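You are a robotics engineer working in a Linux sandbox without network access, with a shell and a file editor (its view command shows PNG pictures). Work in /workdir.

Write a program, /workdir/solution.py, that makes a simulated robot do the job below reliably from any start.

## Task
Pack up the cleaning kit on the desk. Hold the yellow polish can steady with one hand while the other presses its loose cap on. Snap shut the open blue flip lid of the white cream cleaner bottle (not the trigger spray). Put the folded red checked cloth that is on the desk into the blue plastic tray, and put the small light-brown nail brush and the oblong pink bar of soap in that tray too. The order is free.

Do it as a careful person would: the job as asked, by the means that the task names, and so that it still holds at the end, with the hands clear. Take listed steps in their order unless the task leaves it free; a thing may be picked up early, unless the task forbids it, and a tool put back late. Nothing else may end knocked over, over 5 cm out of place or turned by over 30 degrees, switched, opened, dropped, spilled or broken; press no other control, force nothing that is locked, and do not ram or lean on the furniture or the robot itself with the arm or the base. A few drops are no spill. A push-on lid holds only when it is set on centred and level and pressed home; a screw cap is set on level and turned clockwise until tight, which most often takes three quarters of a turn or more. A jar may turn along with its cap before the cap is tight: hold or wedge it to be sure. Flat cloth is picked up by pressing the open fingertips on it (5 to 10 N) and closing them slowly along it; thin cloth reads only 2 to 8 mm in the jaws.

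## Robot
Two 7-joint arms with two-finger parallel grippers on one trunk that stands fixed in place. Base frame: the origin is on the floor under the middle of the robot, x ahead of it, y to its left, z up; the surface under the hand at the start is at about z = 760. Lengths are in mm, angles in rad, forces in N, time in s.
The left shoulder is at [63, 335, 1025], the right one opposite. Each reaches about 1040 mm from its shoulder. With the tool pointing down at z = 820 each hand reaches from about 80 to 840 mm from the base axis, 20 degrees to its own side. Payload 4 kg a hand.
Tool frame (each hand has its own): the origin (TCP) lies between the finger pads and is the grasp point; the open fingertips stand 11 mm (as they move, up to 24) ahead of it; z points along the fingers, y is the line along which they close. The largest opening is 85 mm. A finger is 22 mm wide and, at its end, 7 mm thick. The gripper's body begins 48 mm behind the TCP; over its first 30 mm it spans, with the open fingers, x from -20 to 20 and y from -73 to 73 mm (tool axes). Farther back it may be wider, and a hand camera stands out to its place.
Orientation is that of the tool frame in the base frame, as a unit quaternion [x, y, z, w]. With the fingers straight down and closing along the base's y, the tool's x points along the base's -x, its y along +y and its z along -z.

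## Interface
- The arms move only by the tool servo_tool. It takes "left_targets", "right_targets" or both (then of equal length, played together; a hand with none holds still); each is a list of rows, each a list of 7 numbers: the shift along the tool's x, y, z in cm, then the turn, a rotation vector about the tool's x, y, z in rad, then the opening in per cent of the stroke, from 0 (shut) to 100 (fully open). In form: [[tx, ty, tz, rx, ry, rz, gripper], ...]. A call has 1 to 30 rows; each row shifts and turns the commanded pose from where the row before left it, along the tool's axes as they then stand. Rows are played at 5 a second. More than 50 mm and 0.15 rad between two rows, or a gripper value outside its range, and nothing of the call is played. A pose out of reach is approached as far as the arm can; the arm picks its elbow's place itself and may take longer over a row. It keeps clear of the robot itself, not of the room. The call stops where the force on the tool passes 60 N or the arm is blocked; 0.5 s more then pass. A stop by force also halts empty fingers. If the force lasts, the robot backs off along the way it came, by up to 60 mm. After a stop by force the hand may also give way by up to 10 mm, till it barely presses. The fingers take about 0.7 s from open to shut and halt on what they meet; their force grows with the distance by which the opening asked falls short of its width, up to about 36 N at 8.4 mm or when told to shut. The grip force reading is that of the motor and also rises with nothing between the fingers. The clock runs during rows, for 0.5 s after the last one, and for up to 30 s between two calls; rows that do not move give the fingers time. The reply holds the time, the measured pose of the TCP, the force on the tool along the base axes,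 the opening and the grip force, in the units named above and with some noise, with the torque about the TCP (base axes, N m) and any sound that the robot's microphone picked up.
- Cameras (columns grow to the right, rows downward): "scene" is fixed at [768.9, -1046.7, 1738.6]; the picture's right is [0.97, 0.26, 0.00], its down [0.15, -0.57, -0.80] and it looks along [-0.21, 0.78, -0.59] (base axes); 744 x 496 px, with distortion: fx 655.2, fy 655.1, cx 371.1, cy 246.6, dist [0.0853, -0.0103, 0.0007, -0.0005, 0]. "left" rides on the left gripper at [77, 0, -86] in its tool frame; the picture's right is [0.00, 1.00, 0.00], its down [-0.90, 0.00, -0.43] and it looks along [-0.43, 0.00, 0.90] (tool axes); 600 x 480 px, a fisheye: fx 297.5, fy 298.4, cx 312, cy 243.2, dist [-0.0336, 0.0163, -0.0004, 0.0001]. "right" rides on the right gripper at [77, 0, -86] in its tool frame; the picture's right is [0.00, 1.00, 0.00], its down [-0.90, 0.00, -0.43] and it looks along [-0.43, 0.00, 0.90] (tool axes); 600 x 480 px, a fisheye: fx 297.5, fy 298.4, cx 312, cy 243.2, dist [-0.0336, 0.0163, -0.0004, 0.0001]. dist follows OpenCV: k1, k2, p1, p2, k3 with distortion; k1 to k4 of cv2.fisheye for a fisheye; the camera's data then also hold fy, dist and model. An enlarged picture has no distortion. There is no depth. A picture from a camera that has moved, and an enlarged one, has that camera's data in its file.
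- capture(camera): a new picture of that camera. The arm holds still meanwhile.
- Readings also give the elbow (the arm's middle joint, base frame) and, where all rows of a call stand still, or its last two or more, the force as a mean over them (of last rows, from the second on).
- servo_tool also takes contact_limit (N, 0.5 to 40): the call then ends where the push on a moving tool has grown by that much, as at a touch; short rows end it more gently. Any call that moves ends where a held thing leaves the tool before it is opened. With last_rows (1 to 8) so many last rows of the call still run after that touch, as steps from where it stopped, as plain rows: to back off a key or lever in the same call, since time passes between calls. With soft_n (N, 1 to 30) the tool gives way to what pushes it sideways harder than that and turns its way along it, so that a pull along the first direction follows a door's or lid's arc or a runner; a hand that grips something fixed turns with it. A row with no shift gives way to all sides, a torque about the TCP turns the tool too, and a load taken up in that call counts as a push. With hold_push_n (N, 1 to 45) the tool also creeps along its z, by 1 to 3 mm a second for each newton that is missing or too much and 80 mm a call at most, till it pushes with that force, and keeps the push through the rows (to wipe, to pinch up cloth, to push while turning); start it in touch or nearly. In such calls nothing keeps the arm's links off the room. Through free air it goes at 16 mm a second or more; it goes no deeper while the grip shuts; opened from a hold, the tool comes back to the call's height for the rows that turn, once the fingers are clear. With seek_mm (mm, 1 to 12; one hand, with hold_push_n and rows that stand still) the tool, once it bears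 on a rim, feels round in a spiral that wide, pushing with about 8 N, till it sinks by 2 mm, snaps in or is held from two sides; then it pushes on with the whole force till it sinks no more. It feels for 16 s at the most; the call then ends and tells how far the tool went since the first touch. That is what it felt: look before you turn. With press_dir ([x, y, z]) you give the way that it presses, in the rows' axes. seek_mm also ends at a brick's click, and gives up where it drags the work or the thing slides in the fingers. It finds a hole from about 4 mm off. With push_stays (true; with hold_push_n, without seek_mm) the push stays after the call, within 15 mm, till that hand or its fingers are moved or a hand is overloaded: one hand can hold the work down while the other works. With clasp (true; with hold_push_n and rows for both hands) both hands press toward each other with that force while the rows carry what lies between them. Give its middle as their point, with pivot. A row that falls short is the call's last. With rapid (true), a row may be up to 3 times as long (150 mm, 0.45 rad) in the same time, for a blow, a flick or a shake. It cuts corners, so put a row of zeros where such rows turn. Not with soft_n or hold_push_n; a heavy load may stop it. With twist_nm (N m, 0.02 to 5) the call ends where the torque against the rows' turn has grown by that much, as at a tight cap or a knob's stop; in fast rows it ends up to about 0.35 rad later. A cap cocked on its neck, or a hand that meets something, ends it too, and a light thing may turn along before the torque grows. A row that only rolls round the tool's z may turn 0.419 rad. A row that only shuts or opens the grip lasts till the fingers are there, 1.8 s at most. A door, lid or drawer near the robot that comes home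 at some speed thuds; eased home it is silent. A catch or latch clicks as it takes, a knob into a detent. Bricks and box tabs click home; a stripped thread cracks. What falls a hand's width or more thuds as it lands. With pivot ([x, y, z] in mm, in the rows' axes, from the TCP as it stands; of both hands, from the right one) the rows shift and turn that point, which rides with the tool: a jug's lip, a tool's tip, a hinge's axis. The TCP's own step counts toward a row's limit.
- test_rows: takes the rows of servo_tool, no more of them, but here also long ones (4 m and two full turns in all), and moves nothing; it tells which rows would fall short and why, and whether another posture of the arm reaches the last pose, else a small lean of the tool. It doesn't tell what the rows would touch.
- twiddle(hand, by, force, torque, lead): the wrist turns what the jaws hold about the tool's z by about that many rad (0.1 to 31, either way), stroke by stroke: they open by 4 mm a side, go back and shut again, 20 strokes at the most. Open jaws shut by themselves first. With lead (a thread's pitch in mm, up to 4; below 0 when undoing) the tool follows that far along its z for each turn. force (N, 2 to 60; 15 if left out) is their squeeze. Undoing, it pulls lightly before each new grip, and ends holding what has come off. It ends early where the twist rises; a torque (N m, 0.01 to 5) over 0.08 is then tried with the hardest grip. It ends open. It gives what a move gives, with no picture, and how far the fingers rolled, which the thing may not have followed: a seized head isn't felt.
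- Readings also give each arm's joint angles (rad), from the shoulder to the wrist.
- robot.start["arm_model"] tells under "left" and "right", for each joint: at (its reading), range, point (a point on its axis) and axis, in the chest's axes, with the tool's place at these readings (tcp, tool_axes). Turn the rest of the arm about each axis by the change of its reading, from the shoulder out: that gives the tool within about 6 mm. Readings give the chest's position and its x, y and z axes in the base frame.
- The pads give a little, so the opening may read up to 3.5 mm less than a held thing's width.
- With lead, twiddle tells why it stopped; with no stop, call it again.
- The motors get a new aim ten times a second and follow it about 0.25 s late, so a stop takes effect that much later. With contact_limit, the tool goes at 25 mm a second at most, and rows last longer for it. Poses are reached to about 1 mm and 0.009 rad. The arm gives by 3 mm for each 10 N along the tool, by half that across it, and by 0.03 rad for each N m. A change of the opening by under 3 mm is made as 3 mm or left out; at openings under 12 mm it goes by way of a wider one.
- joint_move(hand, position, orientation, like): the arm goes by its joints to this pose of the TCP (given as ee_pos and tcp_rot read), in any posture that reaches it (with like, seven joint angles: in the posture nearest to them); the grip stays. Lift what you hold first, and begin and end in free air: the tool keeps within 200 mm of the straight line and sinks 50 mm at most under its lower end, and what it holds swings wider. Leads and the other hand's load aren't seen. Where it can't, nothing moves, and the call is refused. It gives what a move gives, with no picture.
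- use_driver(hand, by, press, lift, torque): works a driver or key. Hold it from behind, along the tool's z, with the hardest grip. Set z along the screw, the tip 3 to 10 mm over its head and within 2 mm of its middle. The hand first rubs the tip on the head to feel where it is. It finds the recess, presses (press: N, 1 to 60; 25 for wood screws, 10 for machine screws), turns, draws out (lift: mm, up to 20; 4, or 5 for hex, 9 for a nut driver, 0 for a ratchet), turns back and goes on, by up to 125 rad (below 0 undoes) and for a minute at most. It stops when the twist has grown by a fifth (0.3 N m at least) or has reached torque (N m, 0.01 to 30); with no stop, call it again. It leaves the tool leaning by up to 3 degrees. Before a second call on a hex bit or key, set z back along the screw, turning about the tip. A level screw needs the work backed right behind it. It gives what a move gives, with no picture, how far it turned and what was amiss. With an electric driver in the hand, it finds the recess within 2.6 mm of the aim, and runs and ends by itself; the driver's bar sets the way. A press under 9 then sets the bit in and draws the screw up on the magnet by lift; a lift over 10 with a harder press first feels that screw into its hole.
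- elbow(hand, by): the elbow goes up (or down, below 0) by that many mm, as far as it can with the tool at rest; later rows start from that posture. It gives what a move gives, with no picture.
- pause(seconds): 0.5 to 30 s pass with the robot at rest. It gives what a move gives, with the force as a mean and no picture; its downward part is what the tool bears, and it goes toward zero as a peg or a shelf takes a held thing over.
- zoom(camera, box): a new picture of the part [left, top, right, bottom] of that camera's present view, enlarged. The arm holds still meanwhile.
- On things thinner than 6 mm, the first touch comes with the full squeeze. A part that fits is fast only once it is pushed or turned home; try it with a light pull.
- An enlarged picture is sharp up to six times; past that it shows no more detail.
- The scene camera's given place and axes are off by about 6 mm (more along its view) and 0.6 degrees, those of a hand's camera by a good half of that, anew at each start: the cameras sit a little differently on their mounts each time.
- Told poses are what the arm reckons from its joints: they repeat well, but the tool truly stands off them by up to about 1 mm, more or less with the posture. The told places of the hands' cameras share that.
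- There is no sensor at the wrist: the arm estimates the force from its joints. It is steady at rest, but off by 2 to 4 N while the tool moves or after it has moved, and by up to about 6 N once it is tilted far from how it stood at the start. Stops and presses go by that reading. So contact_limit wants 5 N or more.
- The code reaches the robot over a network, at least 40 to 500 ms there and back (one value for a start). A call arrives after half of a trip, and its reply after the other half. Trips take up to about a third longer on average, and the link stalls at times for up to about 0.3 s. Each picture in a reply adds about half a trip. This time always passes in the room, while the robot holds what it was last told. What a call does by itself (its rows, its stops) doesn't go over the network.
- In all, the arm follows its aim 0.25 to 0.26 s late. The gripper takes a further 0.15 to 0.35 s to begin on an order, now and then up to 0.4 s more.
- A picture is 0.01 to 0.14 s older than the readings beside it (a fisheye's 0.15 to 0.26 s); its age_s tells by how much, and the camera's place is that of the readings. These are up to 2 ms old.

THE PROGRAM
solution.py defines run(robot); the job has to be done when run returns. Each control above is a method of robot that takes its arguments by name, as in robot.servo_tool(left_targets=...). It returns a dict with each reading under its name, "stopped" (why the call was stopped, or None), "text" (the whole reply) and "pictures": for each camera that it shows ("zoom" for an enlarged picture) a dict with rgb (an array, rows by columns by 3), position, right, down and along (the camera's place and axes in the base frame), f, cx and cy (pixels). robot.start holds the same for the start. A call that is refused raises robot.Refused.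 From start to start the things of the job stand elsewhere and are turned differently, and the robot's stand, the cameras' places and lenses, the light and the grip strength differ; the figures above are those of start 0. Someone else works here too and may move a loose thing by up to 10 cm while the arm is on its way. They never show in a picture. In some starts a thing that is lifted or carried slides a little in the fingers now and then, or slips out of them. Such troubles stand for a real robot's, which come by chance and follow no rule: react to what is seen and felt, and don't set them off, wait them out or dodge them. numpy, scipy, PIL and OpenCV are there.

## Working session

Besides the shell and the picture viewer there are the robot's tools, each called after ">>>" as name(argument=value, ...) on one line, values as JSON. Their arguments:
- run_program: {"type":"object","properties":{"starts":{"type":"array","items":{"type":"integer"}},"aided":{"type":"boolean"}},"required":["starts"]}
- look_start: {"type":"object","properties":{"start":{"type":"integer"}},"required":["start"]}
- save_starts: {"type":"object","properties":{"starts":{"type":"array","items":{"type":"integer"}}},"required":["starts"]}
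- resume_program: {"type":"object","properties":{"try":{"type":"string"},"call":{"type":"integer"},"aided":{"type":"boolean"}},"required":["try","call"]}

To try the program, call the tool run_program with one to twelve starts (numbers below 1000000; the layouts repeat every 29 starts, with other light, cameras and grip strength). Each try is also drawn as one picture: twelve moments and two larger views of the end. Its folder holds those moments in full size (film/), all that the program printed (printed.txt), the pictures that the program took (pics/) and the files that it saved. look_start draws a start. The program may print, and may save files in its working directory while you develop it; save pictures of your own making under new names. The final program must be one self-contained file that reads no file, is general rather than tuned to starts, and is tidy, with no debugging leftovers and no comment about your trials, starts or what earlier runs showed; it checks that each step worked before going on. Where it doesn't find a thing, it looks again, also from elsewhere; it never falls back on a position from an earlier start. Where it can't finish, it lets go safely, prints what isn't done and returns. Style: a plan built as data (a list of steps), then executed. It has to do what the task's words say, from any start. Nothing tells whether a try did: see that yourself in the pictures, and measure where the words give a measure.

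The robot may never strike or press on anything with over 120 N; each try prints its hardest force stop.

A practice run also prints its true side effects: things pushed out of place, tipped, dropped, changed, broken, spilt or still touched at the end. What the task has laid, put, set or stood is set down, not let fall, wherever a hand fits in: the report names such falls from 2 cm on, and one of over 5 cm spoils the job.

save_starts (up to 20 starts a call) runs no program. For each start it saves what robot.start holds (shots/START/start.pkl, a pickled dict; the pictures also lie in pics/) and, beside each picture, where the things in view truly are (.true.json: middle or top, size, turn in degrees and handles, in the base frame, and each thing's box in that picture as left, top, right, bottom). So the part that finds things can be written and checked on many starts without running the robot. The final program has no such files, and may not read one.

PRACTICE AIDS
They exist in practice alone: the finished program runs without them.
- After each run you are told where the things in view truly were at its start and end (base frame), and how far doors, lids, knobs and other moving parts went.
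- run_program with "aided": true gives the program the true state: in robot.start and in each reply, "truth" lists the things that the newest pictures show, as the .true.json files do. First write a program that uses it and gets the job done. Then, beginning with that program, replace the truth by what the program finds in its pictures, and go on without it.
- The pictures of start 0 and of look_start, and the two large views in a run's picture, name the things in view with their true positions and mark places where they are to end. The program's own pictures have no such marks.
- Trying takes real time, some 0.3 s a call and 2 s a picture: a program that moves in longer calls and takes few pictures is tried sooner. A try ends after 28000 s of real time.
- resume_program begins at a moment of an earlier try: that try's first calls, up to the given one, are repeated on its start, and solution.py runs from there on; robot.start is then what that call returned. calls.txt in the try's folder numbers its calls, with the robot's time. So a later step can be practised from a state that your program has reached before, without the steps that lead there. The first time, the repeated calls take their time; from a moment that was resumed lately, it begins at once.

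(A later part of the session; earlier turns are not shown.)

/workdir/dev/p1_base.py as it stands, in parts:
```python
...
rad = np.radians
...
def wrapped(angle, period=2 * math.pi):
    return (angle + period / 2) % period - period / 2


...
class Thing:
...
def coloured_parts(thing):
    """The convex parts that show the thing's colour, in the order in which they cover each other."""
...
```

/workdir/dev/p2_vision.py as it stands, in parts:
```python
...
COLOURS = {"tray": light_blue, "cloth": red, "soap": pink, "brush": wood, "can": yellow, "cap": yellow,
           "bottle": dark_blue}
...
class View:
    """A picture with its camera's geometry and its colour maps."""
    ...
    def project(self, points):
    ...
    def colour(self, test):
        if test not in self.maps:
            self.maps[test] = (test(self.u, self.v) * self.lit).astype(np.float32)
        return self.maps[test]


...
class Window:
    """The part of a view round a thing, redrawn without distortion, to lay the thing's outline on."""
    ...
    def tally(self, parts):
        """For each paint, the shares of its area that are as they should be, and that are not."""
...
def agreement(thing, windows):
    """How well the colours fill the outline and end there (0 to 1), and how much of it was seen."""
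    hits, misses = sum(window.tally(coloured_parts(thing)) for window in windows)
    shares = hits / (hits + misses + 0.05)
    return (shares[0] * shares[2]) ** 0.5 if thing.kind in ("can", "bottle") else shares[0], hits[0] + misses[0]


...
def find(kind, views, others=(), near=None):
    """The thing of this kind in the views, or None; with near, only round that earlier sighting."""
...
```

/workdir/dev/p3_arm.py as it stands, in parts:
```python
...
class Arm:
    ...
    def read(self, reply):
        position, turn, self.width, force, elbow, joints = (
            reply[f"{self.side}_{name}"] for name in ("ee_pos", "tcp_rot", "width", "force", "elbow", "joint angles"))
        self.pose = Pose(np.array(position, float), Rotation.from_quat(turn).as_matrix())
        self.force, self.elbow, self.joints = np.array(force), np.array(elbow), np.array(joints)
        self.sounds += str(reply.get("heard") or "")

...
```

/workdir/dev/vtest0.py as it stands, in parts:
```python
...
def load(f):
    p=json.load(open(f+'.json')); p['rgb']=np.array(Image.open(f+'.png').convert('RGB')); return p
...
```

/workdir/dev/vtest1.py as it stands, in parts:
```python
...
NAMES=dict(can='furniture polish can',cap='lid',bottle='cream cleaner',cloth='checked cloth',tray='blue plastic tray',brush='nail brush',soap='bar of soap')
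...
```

>>> run_program(starts=[1,2,3,7,9,11,12,14,15,16], aided=true)

```text
start 1: the program ran to its end; ended at 35 s after 14 calls; force stops 0; side effects: none; picture: runs/008_start1/film.png
truly, at the start (base frame, mm): furniture polish can middle [797.0, 71.0, 857.0], turned -53.0 degrees; cream cleaner flip lid middle [620.0, -280.0, 987.0], turned to 80.0 degrees (shut 0.0, open 150.0); checked cloth middle [518.0, 227.0, 765.0], its own corners [[615.0, 131.0, 761.0], [603.0, 131.0, 768.0], [618.0, 173.0, 766.0], [614.0, 148.0, 764.0]], 25% lying open; blue plastic tray middle [577.0, -97.0, 790.0], turned -97.0 degrees; nail brush middle [783.0, 158.0, 777.0], turned -20.0 degrees; bar of soap middle [792.0, 360.0, 775.0], turned 75.0 degrees
truly, at the end (base frame, mm): furniture polish can middle [797.0, 71.0, 857.0], turned -53.0 degrees; cream cleaner flip lid middle [620.0, -280.0, 987.0], turned to 80.0 degrees (shut 0.0, open 150.0); checked cloth middle [518.0, 227.0, 765.0], its own corners [[615.0, 131.0, 761.0], [603.0, 131.0, 768.0], [618.0, 173.0, 766.0], [614.0, 148.0, 764.0]], 25% lying open; blue plastic tray middle [577.0, -97.0, 790.0], turned -97.0 degrees; nail brush middle [783.0, 158.0, 777.0], turned -20.0 degrees; bar of soap middle [792.0, 360.0, 775.0], turned 75.0 degrees; cream cleaner middle [620.0, -300.0, 863.0], turned 0.0 degrees; spray bottle trigger middle [944.0, 294.0, 985.0], turned to -0.0 degrees (shut 0.0, open 20.0); lid middle [800.0, -140.0, 786.0], turned 0.0 degrees; spray bottle middle [980.0, 300.0, 895.0], turned 10.0 degrees
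truly, parts that move: cream cleaner flip lid turns from 0 (shut) to 150 (open) degrees: 80 at the start, 80 to 80 on the way, 80 at the end; spray bottle trigger turns from 0 (shut) to 20 (open) degrees: -0 at the start, -0 to -0 on the way, -0 at the end

start 2: the program ran to its end; ended at 30 s after 14 calls; force stops 0; side effects: none; picture: runs/008_start2/film.png
truly, at the start (base frame, mm): furniture polish can middle [770.0, 24.0, 857.0], turned -85.0 degrees; cream cleaner flip lid middle [570.0, -230.0, 987.0], turned to 80.0 degrees (shut 0.0, open 150.0); checked cloth middle [468.0, 277.0, 765.0], its own corners [[565.0, 181.0, 761.0], [553.0, 181.0, 768.0], [568.0, 223.0, 766.0], [564.0, 198.0, 764.0]], 25% lying open; blue plastic tray middle [529.0, -35.0, 790.0], turned 94.0 degrees; nail brush middle [691.0, 395.0, 777.0], turned 72.0 degrees; bar of soap middle [812.0, 153.0, 775.0], turned -38.0 degrees; cream cleaner middle [570.0, -250.0, 863.0], turned 0.0 degrees
truly, at the end (base frame, mm): furniture polish can middle [770.0, 24.0, 857.0], turned -85.0 degrees; cream cleaner flip lid middle [570.0, -230.0, 987.0], turned to 80.0 degrees (shut 0.0, open 150.0); checked cloth middle [468.0, 277.0, 765.0], its own corners [[565.0, 181.0, 761.0], [553.0, 181.0, 768.0], [568.0, 223.0, 766.0], [564.0, 198.0, 764.0]], 25% lying open; blue plastic tray middle [529.0, -35.0, 790.0], turned 94.0 degrees; nail brush middle [691.0, 395.0, 777.0], turned 72.0 degrees; bar of soap middle [812.0, 153.0, 775.0], turned -38.0 degrees; cream cleaner middle [570.0, -250.0, 863.0], turned 0.0 degrees; spray bottle trigger middle [894.0, 344.0, 985.0], turned to -0.0 degrees (shut 0.0, open 20.0); spray bottle middle [930.0, 350.0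, 895.0], turned 10.0 degrees; lid middle [750.0, -90.0, 786.0], turned 0.0 degrees
truly, parts that move: cream cleaner flip lid turns from 0 (shut) to 150 (open) degrees: 80 at the start, 80 to 80 on the way, 80 at the end; spray bottle trigger turns from 0 (shut) to 20 (open) degrees: -0 at the start, -0 to -0 on the way, -0 at the end

start 3: the program ran to its end; ended at 34 s after 14 calls; force stops 0; side effects: none; picture: runs/008_start3/film.png
truly, at the start (base frame, mm): furniture polish can middle [834.0, -109.0, 857.0], turned -45.0 degrees; cream cleaner flip lid middle [570.0, -330.0, 987.0], turned to 80.0 degrees (shut 0.0, open 150.0); checked cloth middle [468.0, 177.0, 765.0], its own corners [[565.0, 81.0, 761.0], [553.0, 81.0, 768.0], [568.0, 123.0, 766.0], [564.0, 98.0, 764.0]], 25% lying open; blue plastic tray middle [472.0, -110.0, 790.0], turned 178.0 degrees; nail brush middle [727.0, 93.0, 777.0], turned -64.0 degrees; bar of soap middle [839.0, 127.0, 775.0], turned 17.0 degrees; cream cleaner middle [570.0, -350.0, 863.0], turned 0.0 degrees
truly, at the end (base frame, mm): furniture polish can middle [834.0, -109.0, 857.0], turned -45.0 degrees; cream cleaner flip lid middle [570.0, -330.0, 987.0], turned to 80.0 degrees (shut 0.0, open 150.0); checked cloth middle [468.0, 177.0, 765.0], its own corners [[565.0, 81.0, 761.0], [553.0, 81.0, 768.0], [568.0, 123.0, 766.0], [564.0, 98.0, 764.0]], 25% lying open; blue plastic tray middle [472.0, -110.0, 790.0], turned 178.0 degrees; nail brush middle [727.0, 93.0, 777.0], turned -64.0 degrees; bar of soap middle [839.0, 127.0, 775.0], turned 17.0 degrees; cream cleaner middle [570.0, -350.0, 863.0], turned 0.0 degrees; spray bottle trigger middle [894.0, 244.0,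 985.0], turned to -0.0 degrees (shut 0.0, open 20.0); spray bottle middle [930.0, 250.0, 895.0], turned 10.0 degrees; lid middle [750.0, -190.0, 786.0], turned 0.0 degrees
truly, parts that move: cream cleaner flip lid turns from 0 (shut) to 150 (open) degrees: 80 at the start, 80 to 80 on the way, 80 at the end; spray bottle trigger turns from 0 (shut) to 20 (open) degrees: -0 at the start, -0 to -0 on the way, -0 at the end

start 7: the program ran to its end; ended at 36 s after 14 calls; force stops 0; side effects: none; picture: runs/008_start7/film.png
truly, at the start (base frame, mm): furniture polish can middle [780.0, 29.0, 857.0], turned 167.0 degrees; cream cleaner flip lid middle [620.0, -280.0, 987.0], turned to 80.0 degrees (shut 0.0, open 150.0); checked cloth middle [518.0, 227.0, 765.0], its own corners [[615.0, 131.0, 761.0], [603.0, 131.0, 768.0], [618.0, 173.0, 766.0], [614.0, 148.0, 764.0]], 25% lying open; blue plastic tray middle [442.0, -87.0, 790.0], turned 177.0 degrees; nail brush middle [775.0, 178.0, 777.0], turned -149.0 degrees; bar of soap middle [836.0, 302.0, 775.0], turned 58.0 degrees; cream cleaner middle [620.0, -300.0, 863.0], turned 0.0 degrees
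truly, at the end (base frame, mm): furniture polish can middle [780.0, 29.0, 857.0], turned 167.0 degrees; cream cleaner flip lid middle [620.0, -280.0, 987.0], turned to 80.0 degrees (shut 0.0, open 150.0); checked cloth middle [518.0, 227.0, 765.0], its own corners [[615.0, 131.0, 761.0], [603.0, 131.0, 768.0], [618.0, 173.0, 766.0], [614.0, 148.0, 764.0]], 25% lying open; blue plastic tray middle [442.0, -87.0, 790.0], turned 177.0 degrees; nail brush middle [775.0, 178.0, 777.0], turned -149.0 degrees; bar of soap middle [836.0, 302.0, 775.0], turned 58.0 degrees; cream cleaner middle [620.0, -300.0, 863.0], turned 0.0 degrees; spray bottle trigger middle [944.0, 294.0, 985.0], turned to -0.0 degrees (shut 0.0, open 20.0); lid middle [800.0, -140.0, 786.0], turned 0.0 degrees; spray bottle middle [980.0, 300.0, 895.0], turned 10.0 degrees
truly, parts that move: cream cleaner flip lid turns from 0 (shut) to 150 (open) degrees: 80 at the start, 80 to 80 on the way, 80 at the end; spray bottle trigger turns from 0 (shut) to 20 (open) degrees: -0 at the start, -0 to -0 on the way, -0 at the end

start 9: the program ran to its end; ended at 34 s after 14 calls; force stops 0; side effects: none; picture: runs/008_start9/film.png
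truly, at the start (base frame, mm): furniture polish can middle [862.0, -50.0, 857.0], turned 83.0 degrees; cream cleaner flip lid middle [620.0, -330.0, 987.0], turned to 80.0 degrees (shut 0.0, open 150.0); checked cloth middle [518.0, 177.0, 765.0], its own corners [[615.0, 81.0, 761.0], [603.0, 81.0, 768.0], [618.0, 123.0, 766.0], [614.0, 98.0, 764.0]], 25% lying open; blue plastic tray middle [454.0, -78.0, 790.0], turned -90.0 degrees; nail brush middle [853.0, 234.0, 777.0], turned 49.0 degrees; bar of soap middle [692.0, 195.0, 775.0], turned -84.0 degrees
truly, at the end (base frame, mm): furniture polish can middle [862.0, -50.0, 857.0], turned 83.0 degrees; cream cleaner flip lid middle [620.0, -330.0, 987.0], turned to 80.0 degrees (shut 0.0, open 150.0); checked cloth middle [518.0, 177.0, 765.0], its own corners [[615.0, 81.0, 761.0], [603.0, 81.0, 768.0], [618.0, 123.0, 766.0], [614.0, 98.0, 764.0]], 25% lying open; blue plastic tray middle [454.0, -78.0, 790.0], turned -90.0 degrees; nail brush middle [853.0, 234.0, 777.0], turned 49.0 degrees; bar of soap middle [692.0, 195.0, 775.0], turned -84.0 degrees; cream cleaner middle [620.0, -350.0, 863.0], turned 0.0 degrees; spray bottle trigger middle [944.0, 244.0, 985.0], turned to -0.0 degrees (shut 0.0, open 20.0); lid middle [800.0, -190.0, 786.0], turned 0.0 degrees; spray bottle middle [980.0, 250.0, 895.0], turned 10.0 degrees
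truly, parts that move: cream cleaner flip lid turns from 0 (shut) to 150 (open) degrees: 80 at the start, 80 to 80 on the way, 80 at the end; spray bottle trigger turns from 0 (shut) to 20 (open) degrees: -0 at the start, -0 to -0 on the way, -0 at the end

start 11: the program ran to its end; ended at 34 s after 14 calls; force stops 0; side effects: none; picture: runs/008_start11/film.png
truly, at the start (base frame, mm): furniture polish can middle [748.0, 25.0, 857.0], turned -160.0 degrees; cream cleaner flip lid middle [570.0, -280.0, 987.0], turned to 80.0 degrees (shut 0.0, open 150.0); checked cloth middle [468.0, 227.0, 765.0], its own corners [[565.0, 131.0, 761.0], [553.0, 131.0, 768.0], [568.0, 173.0, 766.0], [564.0, 148.0, 764.0]], 25% lying open; blue plastic tray middle [480.0, -96.0, 790.0], turned 72.0 degrees; nail brush middle [640.0, 302.0, 777.0], turned -178.0 degrees; bar of soap middle [825.0, 146.0, 775.0], turned 98.0 degrees; cream cleaner middle [570.0, -300.0, 863.0], turned 0.0 degrees
truly, at the end (base frame, mm): furniture polish can middle [748.0, 25.0, 857.0], turned -160.0 degrees; cream cleaner flip lid middle [570.0, -280.0, 987.0], turned to 80.0 degrees (shut 0.0, open 150.0); checked cloth middle [468.0, 227.0, 765.0], its own corners [[565.0, 131.0, 761.0], [553.0, 131.0, 768.0], [568.0, 173.0, 766.0], [564.0, 148.0, 764.0]], 25% lying open; blue plastic tray middle [480.0, -96.0, 790.0], turned 72.0 degrees; nail brush middle [640.0, 302.0, 777.0], turned -178.0 degrees; bar of soap middle [825.0, 146.0, 775.0], turned 98.0 degrees; cream cleaner middle [570.0, -300.0, 863.0], turned 0.0 degrees; spray bottle trigger middle [894.0, 294.0, 985.0], turned to -0.0 degrees (shut 0.0, open 20.0); spray bottle middle [930.0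, 300.0, 895.0], turned 10.0 degrees; lid middle [750.0, -140.0, 786.0], turned 0.0 degrees
truly, parts that move: cream cleaner flip lid turns from 0 (shut) to 150 (open) degrees: 80 at the start, 80 to 80 on the way, 80 at the end; spray bottle trigger turns from 0 (shut) to 20 (open) degrees: -0 at the start, -0 to -0 on the way, -0 at the end

start 12: the program ran to its end; ended at 35 s after 14 calls; force stops 0; side effects: none; picture: runs/008_start12/film.png
truly, at the start (base frame, mm): furniture polish can middle [710.0, 241.0, 857.0], turned 176.0 degrees; cream cleaner flip lid middle [570.0, -230.0, 987.0], turned to 80.0 degrees (shut 0.0, open 150.0); checked cloth middle [468.0, 277.0, 765.0], its own corners [[565.0, 181.0, 761.0], [553.0, 181.0, 768.0], [568.0, 223.0, 766.0], [564.0, 198.0, 764.0]], 25% lying open; blue plastic tray middle [431.0, -13.0, 790.0], turned -63.0 degrees; nail brush middle [804.0, 339.0, 777.0], turned -65.0 degrees; bar of soap middle [736.0, 140.0, 775.0], turned -6.0 degrees; cream cleaner middle [570.0, -250.0, 863.0], turned 0.0 degrees
truly, at the end (base frame, mm): furniture polish can middle [710.0, 241.0, 857.0], turned 176.0 degrees; cream cleaner flip lid middle [570.0, -230.0, 987.0], turned to 80.0 degrees (shut 0.0, open 150.0); checked cloth middle [468.0, 277.0, 765.0], its own corners [[565.0, 181.0, 761.0], [553.0, 181.0, 768.0], [568.0, 223.0, 766.0], [564.0, 198.0, 764.0]], 25% lying open; blue plastic tray middle [431.0, -13.0, 790.0], turned -63.0 degrees; nail brush middle [804.0, 339.0, 777.0], turned -65.0 degrees; bar of soap middle [736.0, 140.0, 775.0], turned -6.0 degrees; cream cleaner middle [570.0, -250.0, 863.0], turned 0.0 degrees; spray bottle trigger middle [894.0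, 344.0, 985.0], turned to -0.0 degrees (shut 0.0, open 20.0); spray bottle middle [930.0, 350.0, 895.0], turned 10.0 degrees; lid middle [750.0, -90.0, 786.0], turned 0.0 degrees
truly, parts that move: cream cleaner flip lid turns from 0 (shut) to 150 (open) degrees: 80 at the start, 80 to 80 on the way, 80 at the end; spray bottle trigger turns from 0 (shut) to 20 (open) degrees: -0 at the start, -0 to -0 on the way, -0 at the end

start 14: the program ran to its end; ended at 38 s after 14 calls; force stops 0; side effects: none; picture: runs/008_start14/film.png
truly, at the start (base frame, mm): furniture polish can middle [885.0, -116.0, 857.0], turned -36.0 degrees; cream cleaner flip lid middle [620.0, -280.0, 987.0], turned to 80.0 degrees (shut 0.0, open 150.0); checked cloth middle [518.0, 227.0, 765.0], its own corners [[615.0, 131.0, 761.0], [603.0, 131.0, 768.0], [618.0, 173.0, 766.0], [614.0, 148.0, 764.0]], 25% lying open; blue plastic tray middle [422.0, -68.0, 790.0], turned -2.0 degrees; nail brush middle [621.0, 58.0, 777.0], turned 56.0 degrees; bar of soap middle [820.0, 337.0, 775.0], turned 115.0 degrees; cream cleaner middle [620.0, -300.0, 863.0], turned 0.0 degrees
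truly, at the end (base frame, mm): furniture polish can middle [885.0, -116.0, 857.0], turned -36.0 degrees; cream cleaner flip lid middle [620.0, -280.0, 987.0], turned to 80.0 degrees (shut 0.0, open 150.0); checked cloth middle [518.0, 227.0, 765.0], its own corners [[615.0, 131.0, 761.0], [603.0, 131.0, 768.0], [618.0, 173.0, 766.0], [614.0, 148.0, 764.0]], 25% lying open; blue plastic tray middle [422.0, -68.0, 790.0], turned -2.0 degrees; nail brush middle [621.0, 58.0, 777.0], turned 56.0 degrees; bar of soap middle [820.0, 337.0, 775.0], turned 115.0 degrees; cream cleaner middle [620.0, -300.0, 863.0], turned 0.0 degrees; spray bottle trigger middle [944.0, 294.0, 985.0], turned to -0.0 degrees (shut 0.0, open 20.0); lid middle [800.0, -140.0, 786.0], turned 0.0 degrees; spray bottle middle [980.0, 300.0, 895.0], turned 10.0 degrees
truly, parts that move: cream cleaner flip lid turns from 0 (shut) to 150 (open) degrees: 80 at the start, 80 to 80 on the way, 80 at the end; spray bottle trigger turns from 0 (shut) to 20 (open) degrees: -0 at the start, -0 to -0 on the way, -0 at the end

start 15: the program ran to its end; ended at 32 s after 14 calls; force stops 0; side effects: none; picture: runs/008_start15/film.png
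truly, at the start (base frame, mm): furniture polish can middle [893.0, -129.0, 857.0], turned -15.0 degrees; cream cleaner flip lid middle [620.0, -280.0, 987.0], turned to 80.0 degrees (shut 0.0, open 150.0); checked cloth middle [518.0, 227.0, 765.0], its own corners [[615.0, 131.0, 761.0], [603.0, 131.0, 768.0], [618.0, 173.0, 766.0], [614.0, 148.0, 764.0]], 25% lying open; blue plastic tray middle [531.0, -75.0, 790.0], turned 179.0 degrees; nail brush middle [760.0, 112.0, 777.0], turned -72.0 degrees; bar of soap middle [774.0, 274.0, 775.0], turned 57.0 degrees; cream cleaner middle [620.0, -300.0, 863.0], turned 0.0 degrees
truly, at the end (base frame, mm): furniture polish can middle [893.0, -129.0, 857.0], turned -15.0 degrees; cream cleaner flip lid middle [620.0, -280.0, 987.0], turned to 80.0 degrees (shut 0.0, open 150.0); checked cloth middle [518.0, 227.0, 765.0], its own corners [[615.0, 131.0, 761.0], [603.0, 131.0, 768.0], [618.0, 173.0, 766.0], [614.0, 148.0, 764.0]], 25% lying open; blue plastic tray middle [531.0, -75.0, 790.0], turned 179.0 degrees; nail brush middle [760.0, 112.0, 777.0], turned -72.0 degrees; bar of soap middle [774.0, 274.0, 775.0], turned 57.0 degrees; cream cleaner middle [620.0, -300.0, 863.0], turned 0.0 degrees; spray bottle trigger middle [944.0, 294.0, 985.0], turned to -0.0 degrees (shut 0.0, open 20.0); lid middle [800.0, -140.0, 786.0], turned 0.0 degrees; spray bottle middle [980.0, 300.0, 895.0], turned 10.0 degrees
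truly, parts that move: cream cleaner flip lid turns from 0 (shut) to 150 (open) degrees: 80 at the start, 80 to 80 on the way, 80 at the end; spray bottle trigger turns from 0 (shut) to 20 (open) degrees: -0 at the start, -0 to -0 on the way, -0 at the end

start 16: the program ran to its end; ended at 35 s after 14 calls; force stops 0; side effects: none; picture: runs/008_start16/film.png
truly, at the start (base frame, mm): furniture polish can middle [847.0, -73.0, 857.0], turned -43.0 degrees; cream cleaner flip lid middle [570.0, -280.0, 987.0], turned to 80.0 degrees (shut 0.0, open 150.0); checked cloth middle [468.0, 227.0, 765.0], its own corners [[565.0, 131.0, 761.0], [553.0, 131.0, 768.0], [568.0, 173.0, 766.0], [564.0, 148.0, 764.0]], 25% lying open; blue plastic tray middle [503.0, -94.0, 790.0], turned -79.0 degrees; nail brush middle [661.0, 162.0, 777.0], turned -171.0 degrees; bar of soap middle [687.0, 292.0, 775.0], turned 58.0 degrees; cream cleaner middle [570.0, -300.0, 863.0], turned 0.0 degrees
truly, at the end (base frame, mm): furniture polish can middle [847.0, -73.0, 857.0], turned -43.0 degrees; cream cleaner flip lid middle [570.0, -280.0, 987.0], turned to 80.0 degrees (shut 0.0, open 150.0); checked cloth middle [468.0, 227.0, 765.0], its own corners [[565.0, 131.0, 761.0], [553.0, 131.0, 768.0], [568.0, 173.0, 766.0], [564.0, 148.0, 764.0]], 25% lying open; blue plastic tray middle [503.0, -94.0, 790.0], turned -79.0 degrees; nail brush middle [661.0, 162.0, 777.0], turned -171.0 degrees; bar of soap middle [687.0, 292.0, 775.0], turned 58.0 degrees; cream cleaner middle [570.0, -300.0, 863.0], turned 0.0 degrees; spray bottle trigger middle [894.0, 294.0, 985.0], turned to -0.0 degrees (shut 0.0, open 20.0); spray bottle middle [930.0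, 300.0, 895.0], turned 10.0 degrees; lid middle [750.0, -140.0, 786.0], turned 0.0 degrees
truly, parts that move: cream cleaner flip lid turns from 0 (shut) to 150 (open) degrees: 80 at the start, 80 to 80 on the way, 80 at the end; spray bottle trigger turns from 0 (shut) to 20 (open) degrees: -0 at the start, -0 to -0 on the way, -0 at the end
```

```bash
cd /workdir && cat > dev/vtest2.py <<'EOF'
exec(open('dev/vtest1.py').read().split("#MAIN")[0])
ALL=[1,2,3,7,9,11,12,14,15,16]
def loadrun(s):
    d=pickle.load(open(f'runs/008_start{s}/survey.pkl','rb')); tint={}; V=[]
    for side,p,b in d['views']+d['bottle']:
        v=View(p,tint.get(side),b); tint[side]=v.tint; v.rgb=p['rgb']; V.append(v)
    return d['truth'],V[:4],V[4:]
def err(k,t,T,V,others):
    if t is None: return f' {k} NONE'
    tr=T[NAMES[k]]; c=np.array(tr['centre']); e=t.foot[:2]-c[:2]
    dy=wrapped(np.degrees(t.yaw)-tr.get('yaw',0)-(90 if k in('tray','bottle') else 0),360 if k=='bottle' else 90 if k=='cloth' else 180)
    line=f' {k} {e[0]:.0f},{e[1]:.0f}'+(f',{dy:.0f}d' if k not in('can','cap') else '')+(f' lid{np.degrees(t.lid):.0f}' if k=='bottle' else '')
    if k!='cloth': line+=' q%.2f'%agreement(t,[Window(v,t,others,20) for v in V])[0]
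    return line
#MAIN
if __name__=='__main__':
  for s in [int(a) for a in sys.argv[1:]] or ALL:
    T,V,B=loadrun(s); t0=time.process_time(); found=[]; line=f'{s}:'
    for k in('can','bottle','cap','tray','cloth','soap','brush'):
        t=find(k,V,found); line+=err(k,t,T,V,found)
        if t: found.append(t)
    print(line,'t%.1f'%(time.process_time()-t0))
    b=Thing('bottle',np.array([*T['cream cleaner']['centre'][:2],760.]))
    print('     ',*[err('bottle',find('bottle',vv,(),b),T,vv,()) for vv in (B[:1],B[1:2],B[2:],B[:2])])
    pickle.dump([(t.kind,t.foot,t.yaw,t.lid,t.extent) for t in found],open(f'runs/008_start{s}/found.pkl','wb'))
EOF
python3 dev/vtest2.py
```

```text
1: can 3,-2 q0.66 bottle -1,0,2d lid78 q0.80 cap 2,-2 q0.90 tray -0,-1,-0d q0.84 cloth 8,-1,0d soap 5,1,-1d q0.88 brush 4,-2,-2d q0.86 t2.8
       bottle 0,1,7d lid52 q0.73  bottle -1,3,177d lid0 q0.74  bottle 0,-1,10d lid0 q0.73  bottle -1,1,-4d lid81 q0.78
2: can 3,4 q0.57 bottle 3,3,6d lid78 q0.83 cap 3,5 q0.91 tray 2,4,-0d q0.81 cloth 10,5,0d soap 2,3,-1d q0.86 brush 2,2,-0d q0.86 t3.2
       bottle 3,1,5d lid55 q0.76  bottle 4,2,-5d lid0 q0.78  bottle 2,6,5d lid78 q0.82  bottle 4,0,-0d lid81 q0.79
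3: can 5,0 q0.64 bottle 2,2,-0d lid80 q0.82 cap 5,1 q0.88 tray 3,1,1d q0.83 cloth 6,5,0d soap 4,0,0d q0.85 brush 4,1,-2d q0.88 t3.0
       bottle 1,1,6d lid52 q0.75  bottle 2,3,-2d lid0 q0.77  bottle 1,1,11d lid0 q0.75  bottle 2,1,-1d lid81 q0.80
7: can 3,2 q0.54 bottle 1,0,13d lid0 q0.71 cap 5,-1 q0.88 tray 1,1,-0d q0.86 cloth 7,0,3d soap 3,3,-2d q0.84 brush 3,2,1d q0.83 t3.4
       bottle 1,-2,4d lid67 q0.76  bottle -1,-3,-5d lid81 q0.83  bottle 1,-1,10d lid0 q0.76  bottle 0,-2,-2d lid81 q0.81
9: can NONE bottle 1,5,10d lid3 q0.75 cap 5,2 q0.85 tray -3,4,-1d q0.74 cloth 8,11,0d soap 3,4,0d q0.87 brush 3,3,0d q0.81 t2.9
       bottle 3,0,1d lid60 q0.74  bottle 3,0,-5d lid0 q0.77  bottle 2,3,11d lid0 q0.77  bottle 1,1,-5d lid0 q0.75
11: can NONE bottle 1,-1,-178d lid6 q0.78 cap 0,1 q0.74 tray -2,2,-1d q0.84 cloth 2,9,0d soap NONE brush 0,3,1d q0.81 t3.2
       bottle 3,-3,1d lid81 q0.76  bottle 0,-1,-6d lid0 q0.78  bottle 3,-3,9d lid0 q0.80  bottle 3,-3,-1d lid81 q0.82
12: can NONE bottle 0,2,4d lid78 q0.80 cap 1,2 q0.84 tray 0,-1,-1d q0.84 cloth 4,1,0d soap 3,-1,1d q0.82 brush 2,-0,-2d q0.71 t2.6
       bottle -1,3,8d lid53 q0.74  bottle -1,3,-2d lid0 q0.75  bottle -2,1,12d lid0 q0.67  bottle -1,1,-2d lid81 q0.80
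14: can NONE bottle 0,2,12d lid0 q0.72 cap 3,0 q0.83 tray -3,4,-2d q0.75 cloth 6,-1,0d soap 0,2,-2d q0.86 brush 1,1,1d q0.75 t3.3
       bottle 3,1,9d lid53 q0.74  bottle 3,1,-5d lid0 q0.75  bottle 3,1,11d lid0 q0.75  bottle 3,-1,-2d lid83 q0.80
15: can 8,1 q0.58 bottle 1,3,4d lid80 q0.78 cap 5,4 q0.86 tray 2,4,-0d q0.88 cloth 6,8,3d soap 5,9,-0d q0.83 brush 5,6,-1d q0.87 t3.5
       bottle 2,3,1d lid81 q0.75  bottle 1,3,-4d lid0 q0.77  bottle -2,3,-172d lid0 q0.78  bottle 1,2,-3d lid81 q0.81
16: can 3,-3 q0.61 bottle 3,-3,1d lid78 q0.81 cap 5,-3 q0.86 tray 2,-1,1d q0.79 cloth 9,-8,5d soap 2,-1,2d q0.82 brush 3,-2,3d q0.73 t3.3
       bottle 0,-3,8d lid58 q0.76  bottle -3,-2,-5d lid0 q0.76  bottle 2,-2,6d lid78 q0.82  bottle -1,-4,-2d lid81 q0.80
```

```bash
cd /workdir && cat > dev/vt3.py <<'EOF'
exec(open('dev/vtest2.py').read().split("#MAIN")[0])
def crop(v,thing,test,S=150,pad=1.25):
    u=v.project(np.vstack([q for q,_ in coloured_parts(thing)])); m=(u.max(0)+u.min(0))/2; h=int((u.max(0)-u.min(0)).max()*pad)+4
    s=S/h; M=np.array([[s,0,S/2-s*m[0]],[0,s,S/2-s*m[1]]])
    a=cv2.warpAffine(v.rgb,M,(S,S),flags=cv2.INTER_CUBIC)
    mp=(np.dstack([v.colour(test),v.colour(white)*.6,(1-v.open)*.7])*255).astype(np.uint8); b=cv2.warpAffine(mp,M,(S,S))
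    for pts,_ in coloured_parts(thing):
        cv2.polylines(b,[cv2.convexHull(np.round((v.project(pts)*s+M[:,2])*16).astype(np.int32))],True,(255,255,255),1,cv2.LINE_AA,4)
    return np.hstack([a,b])
def tthing(T,k):
    tr=T[NAMES[k]]; return Thing(k,np.array([*tr['centre'][:2],760.]),rad(tr.get('yaw',0)+(90 if k in('tray','bottle') else 0)),rad(80))
#MAIN
rows=[]
for s,k in((9,'can'),(11,'can'),(12,'can'),(14,'can'),(11,'soap'),(11,'cap')):
    T,V,B=loadrun(s); t=tthing(T,k); rows.append(np.hstack([crop(v,t,COLOURS[k]) for v in V]))
    print(s,k,[np.round(Window(v,t,(),20).tally(coloured_parts(t)),2).tolist() for v in V], [v.tint.round(2) for v in V[:2]])
for s in (9,7):
    T,V,B=loadrun(s); t=tthing(T,'bottle'); rows.append(np.hstack([crop(v,t,dark_blue) for v in V[3:]+B]))
cv2.imwrite('view/a.png',np.vstack(rows)[...,::-1])
EOF
python3 dev/vt3.py
```

```text
Traceback (most recent call last):
  File "/workdir/dev/vt3.py", line 1, in <module>
    exec(open('dev/vtest2.py').read().split("#MAIN")[0])
    ~~~~^^^^^^^^^^^^^^^^^^^^^^^^^^^^^^^^^^^^^^^^^^^^^^^^
  File "<string>", line 1
    exec(open('dev/vtest1.py').read().split("
                                            ^
SyntaxError: unterminated string literal (detected at line 1)
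```

View /workdir/view/a.png

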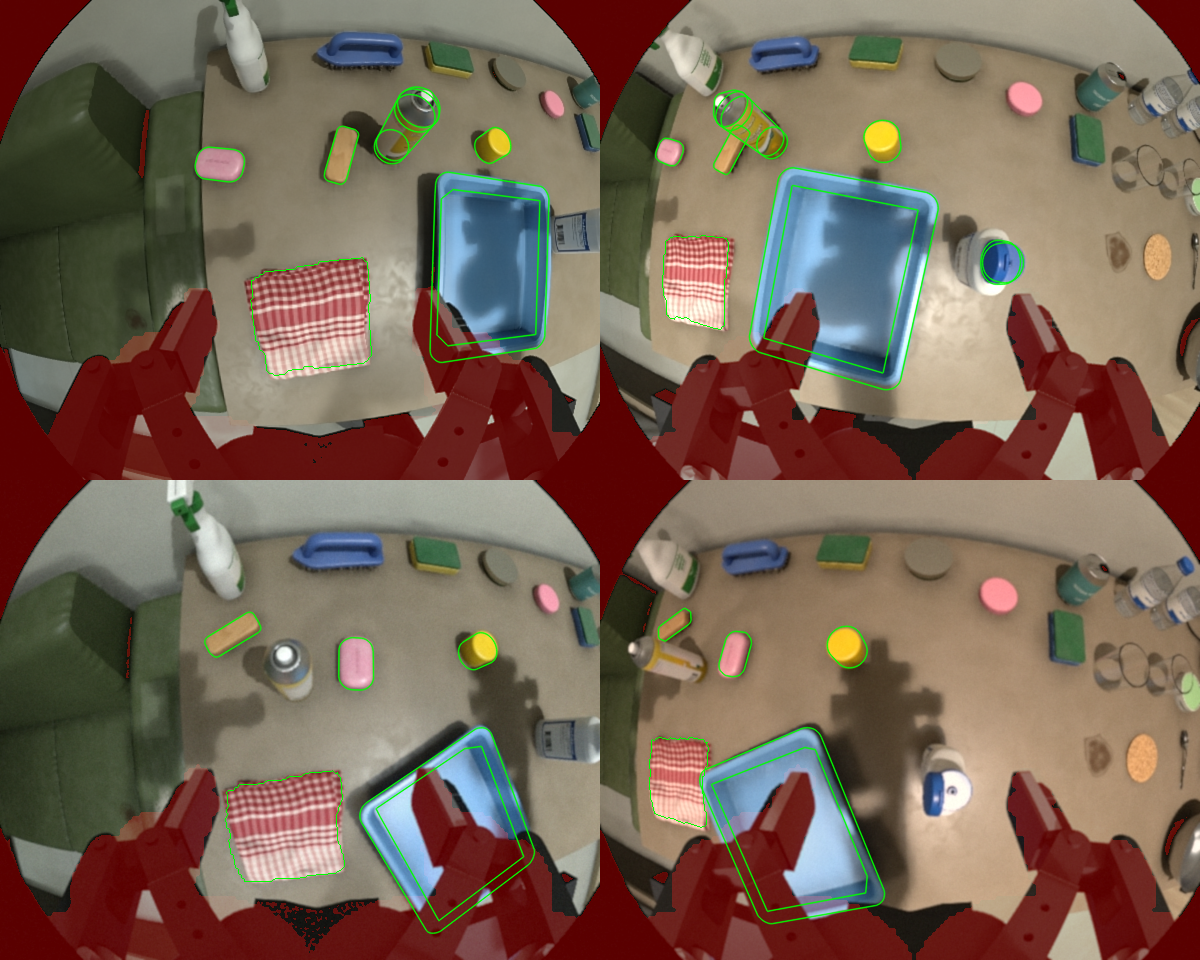

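```bash
cd /workdir && sed -i 's/split("#MAIN")/split("\\n#MAIN")/' dev/vtest2.py dev/vt3.py && python3 dev/vt3.py && cp view/a.png view/b.png
```

```text
9 can [[[0.4699999988079071, 0.11999999731779099, 0.4099999964237213], [0.6899999976158142, 0.15000000596046448, 0.09000000357627869]], [[0.5299999713897705, 0.09000000357627869, 0.3499999940395355], [0.4699999988079071, 0.11999999731779099, 0.1899999976158142]], [[0.23000000417232513, 0.07999999821186066, 0.3100000023841858], [0.949999988079071, 0.18000000715255737, 0.1899999976158142]], [[0.20000000298023224, 0.10000000149011612, 0.33000001311302185], [0.800000011920929, 0.11999999731779099, 0.2199999988079071]]] [array([ 0.09, -0.17], dtype=float32), array([ 0.1 , -0.15], dtype=float32)]
11 can [[[0.4399999976158142, 0.23999999463558197, 0.3499999940395355], [0.8700000047683716, 0.10000000149011612, 0.17000000178813934]], [[0.1599999964237213, 0.07999999821186066, 0.2800000011920929], [0.8399999737739563, 0.11999999731779099, 0.33000001311302185]], [[0.38999998569488525, 0.28999999165534973, 0.33000001311302185], [1.2799999713897705, 0.12999999523162842, 0.18000000715255737]], [[0.18000000715255737, 0.07999999821186066, 0.3199999928474426], [0.8299999833106995, 0.1599999964237213, 0.2199999988079071]]] [array([ 0.11, -0.18], dtype=float32), array([ 0.11, -0.19], dtype=float32)]
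12 can [[[0.4000000059604645, 0.05000000074505806, 0.3400000035762787], [0.6000000238418579, 0.15000000596046448, 0.18000000715255737]], [[0.5699999928474426, 0.07000000029802322, 0.3199999928474426], [0.6000000238418579, 0.17000000178813934, 0.18000000715255737]], [[0.009999999776482582, 0.0, 0.2800000011920929], [0.9900000095367432, 0.30000001192092896, 0.2199999988079071]], [[0.5099999904632568, 0.07999999821186066, 0.33000001311302185], [0.5, 0.20000000298023224, 0.17000000178813934]]] [array([ 0.06, -0.15], dtype=float32), array([ 0.18, -0.23], dtype=float32)]
14 can [[[0.5600000023841858, 0.17000000178813934, 0.44999998807907104], [0.6600000262260437, 0.12999999523162842, 0.05000000074505806]], [[0.8199999928474426, 0.28999999165534973, 0.4000000059604645], [0.6800000071525574, 0.10999999940395355, 0.10000000149011612]], [[0.3400000035762787, 0.09000000357627869, 0.3100000023841858], [0.7699999809265137, 0.18000000715255737, 0.1899999976158142]], [[0.550000011920929, 0.23000000417232513, 0.30000001192092896], [0.5299999713897705, 0.12999999523162842, 0.23000000417232513]]] [array([ 0.1, -0.2], dtype=float32), array([ 0.13, -0.24], dtype=float32)]
11 soap [[[0.8500000238418579, 0.0, 0.0], [0.20000000298023224, 0.0, 0.0]], [[0.09000000357627869, 0.0, 0.0], [0.949999988079071, 0.0, 0.0]], [[0.800000011920929, 0.0, 0.0], [0.25999999046325684, 0.0, 0.0]], [[0.6499999761581421, 0.0, 0.0], [0.49000000953674316, 0.0, 0.0]]] [array([ 0.11, -0.18], dtype=float32), array([ 0.11, -0.19], dtype=float32)]
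11 cap [[[0.8799999952316284, 0.0, 0.0], [0.18000000715255737, 0.0, 0.0]], [[0.8399999737739563, 0.0, 0.0], [0.28999999165534973, 0.0, 0.0]], [[0.699999988079071, 0.0, 0.0], [0.3499999940395355, 0.0, 0.0]], [[0.8600000143051147, 0.0, 0.0], [0.27000001072883606, 0.0, 0.0]]] [array([ 0.11, -0.18], dtype=float32), array([ 0.11, -0.19], dtype=float32)]
```

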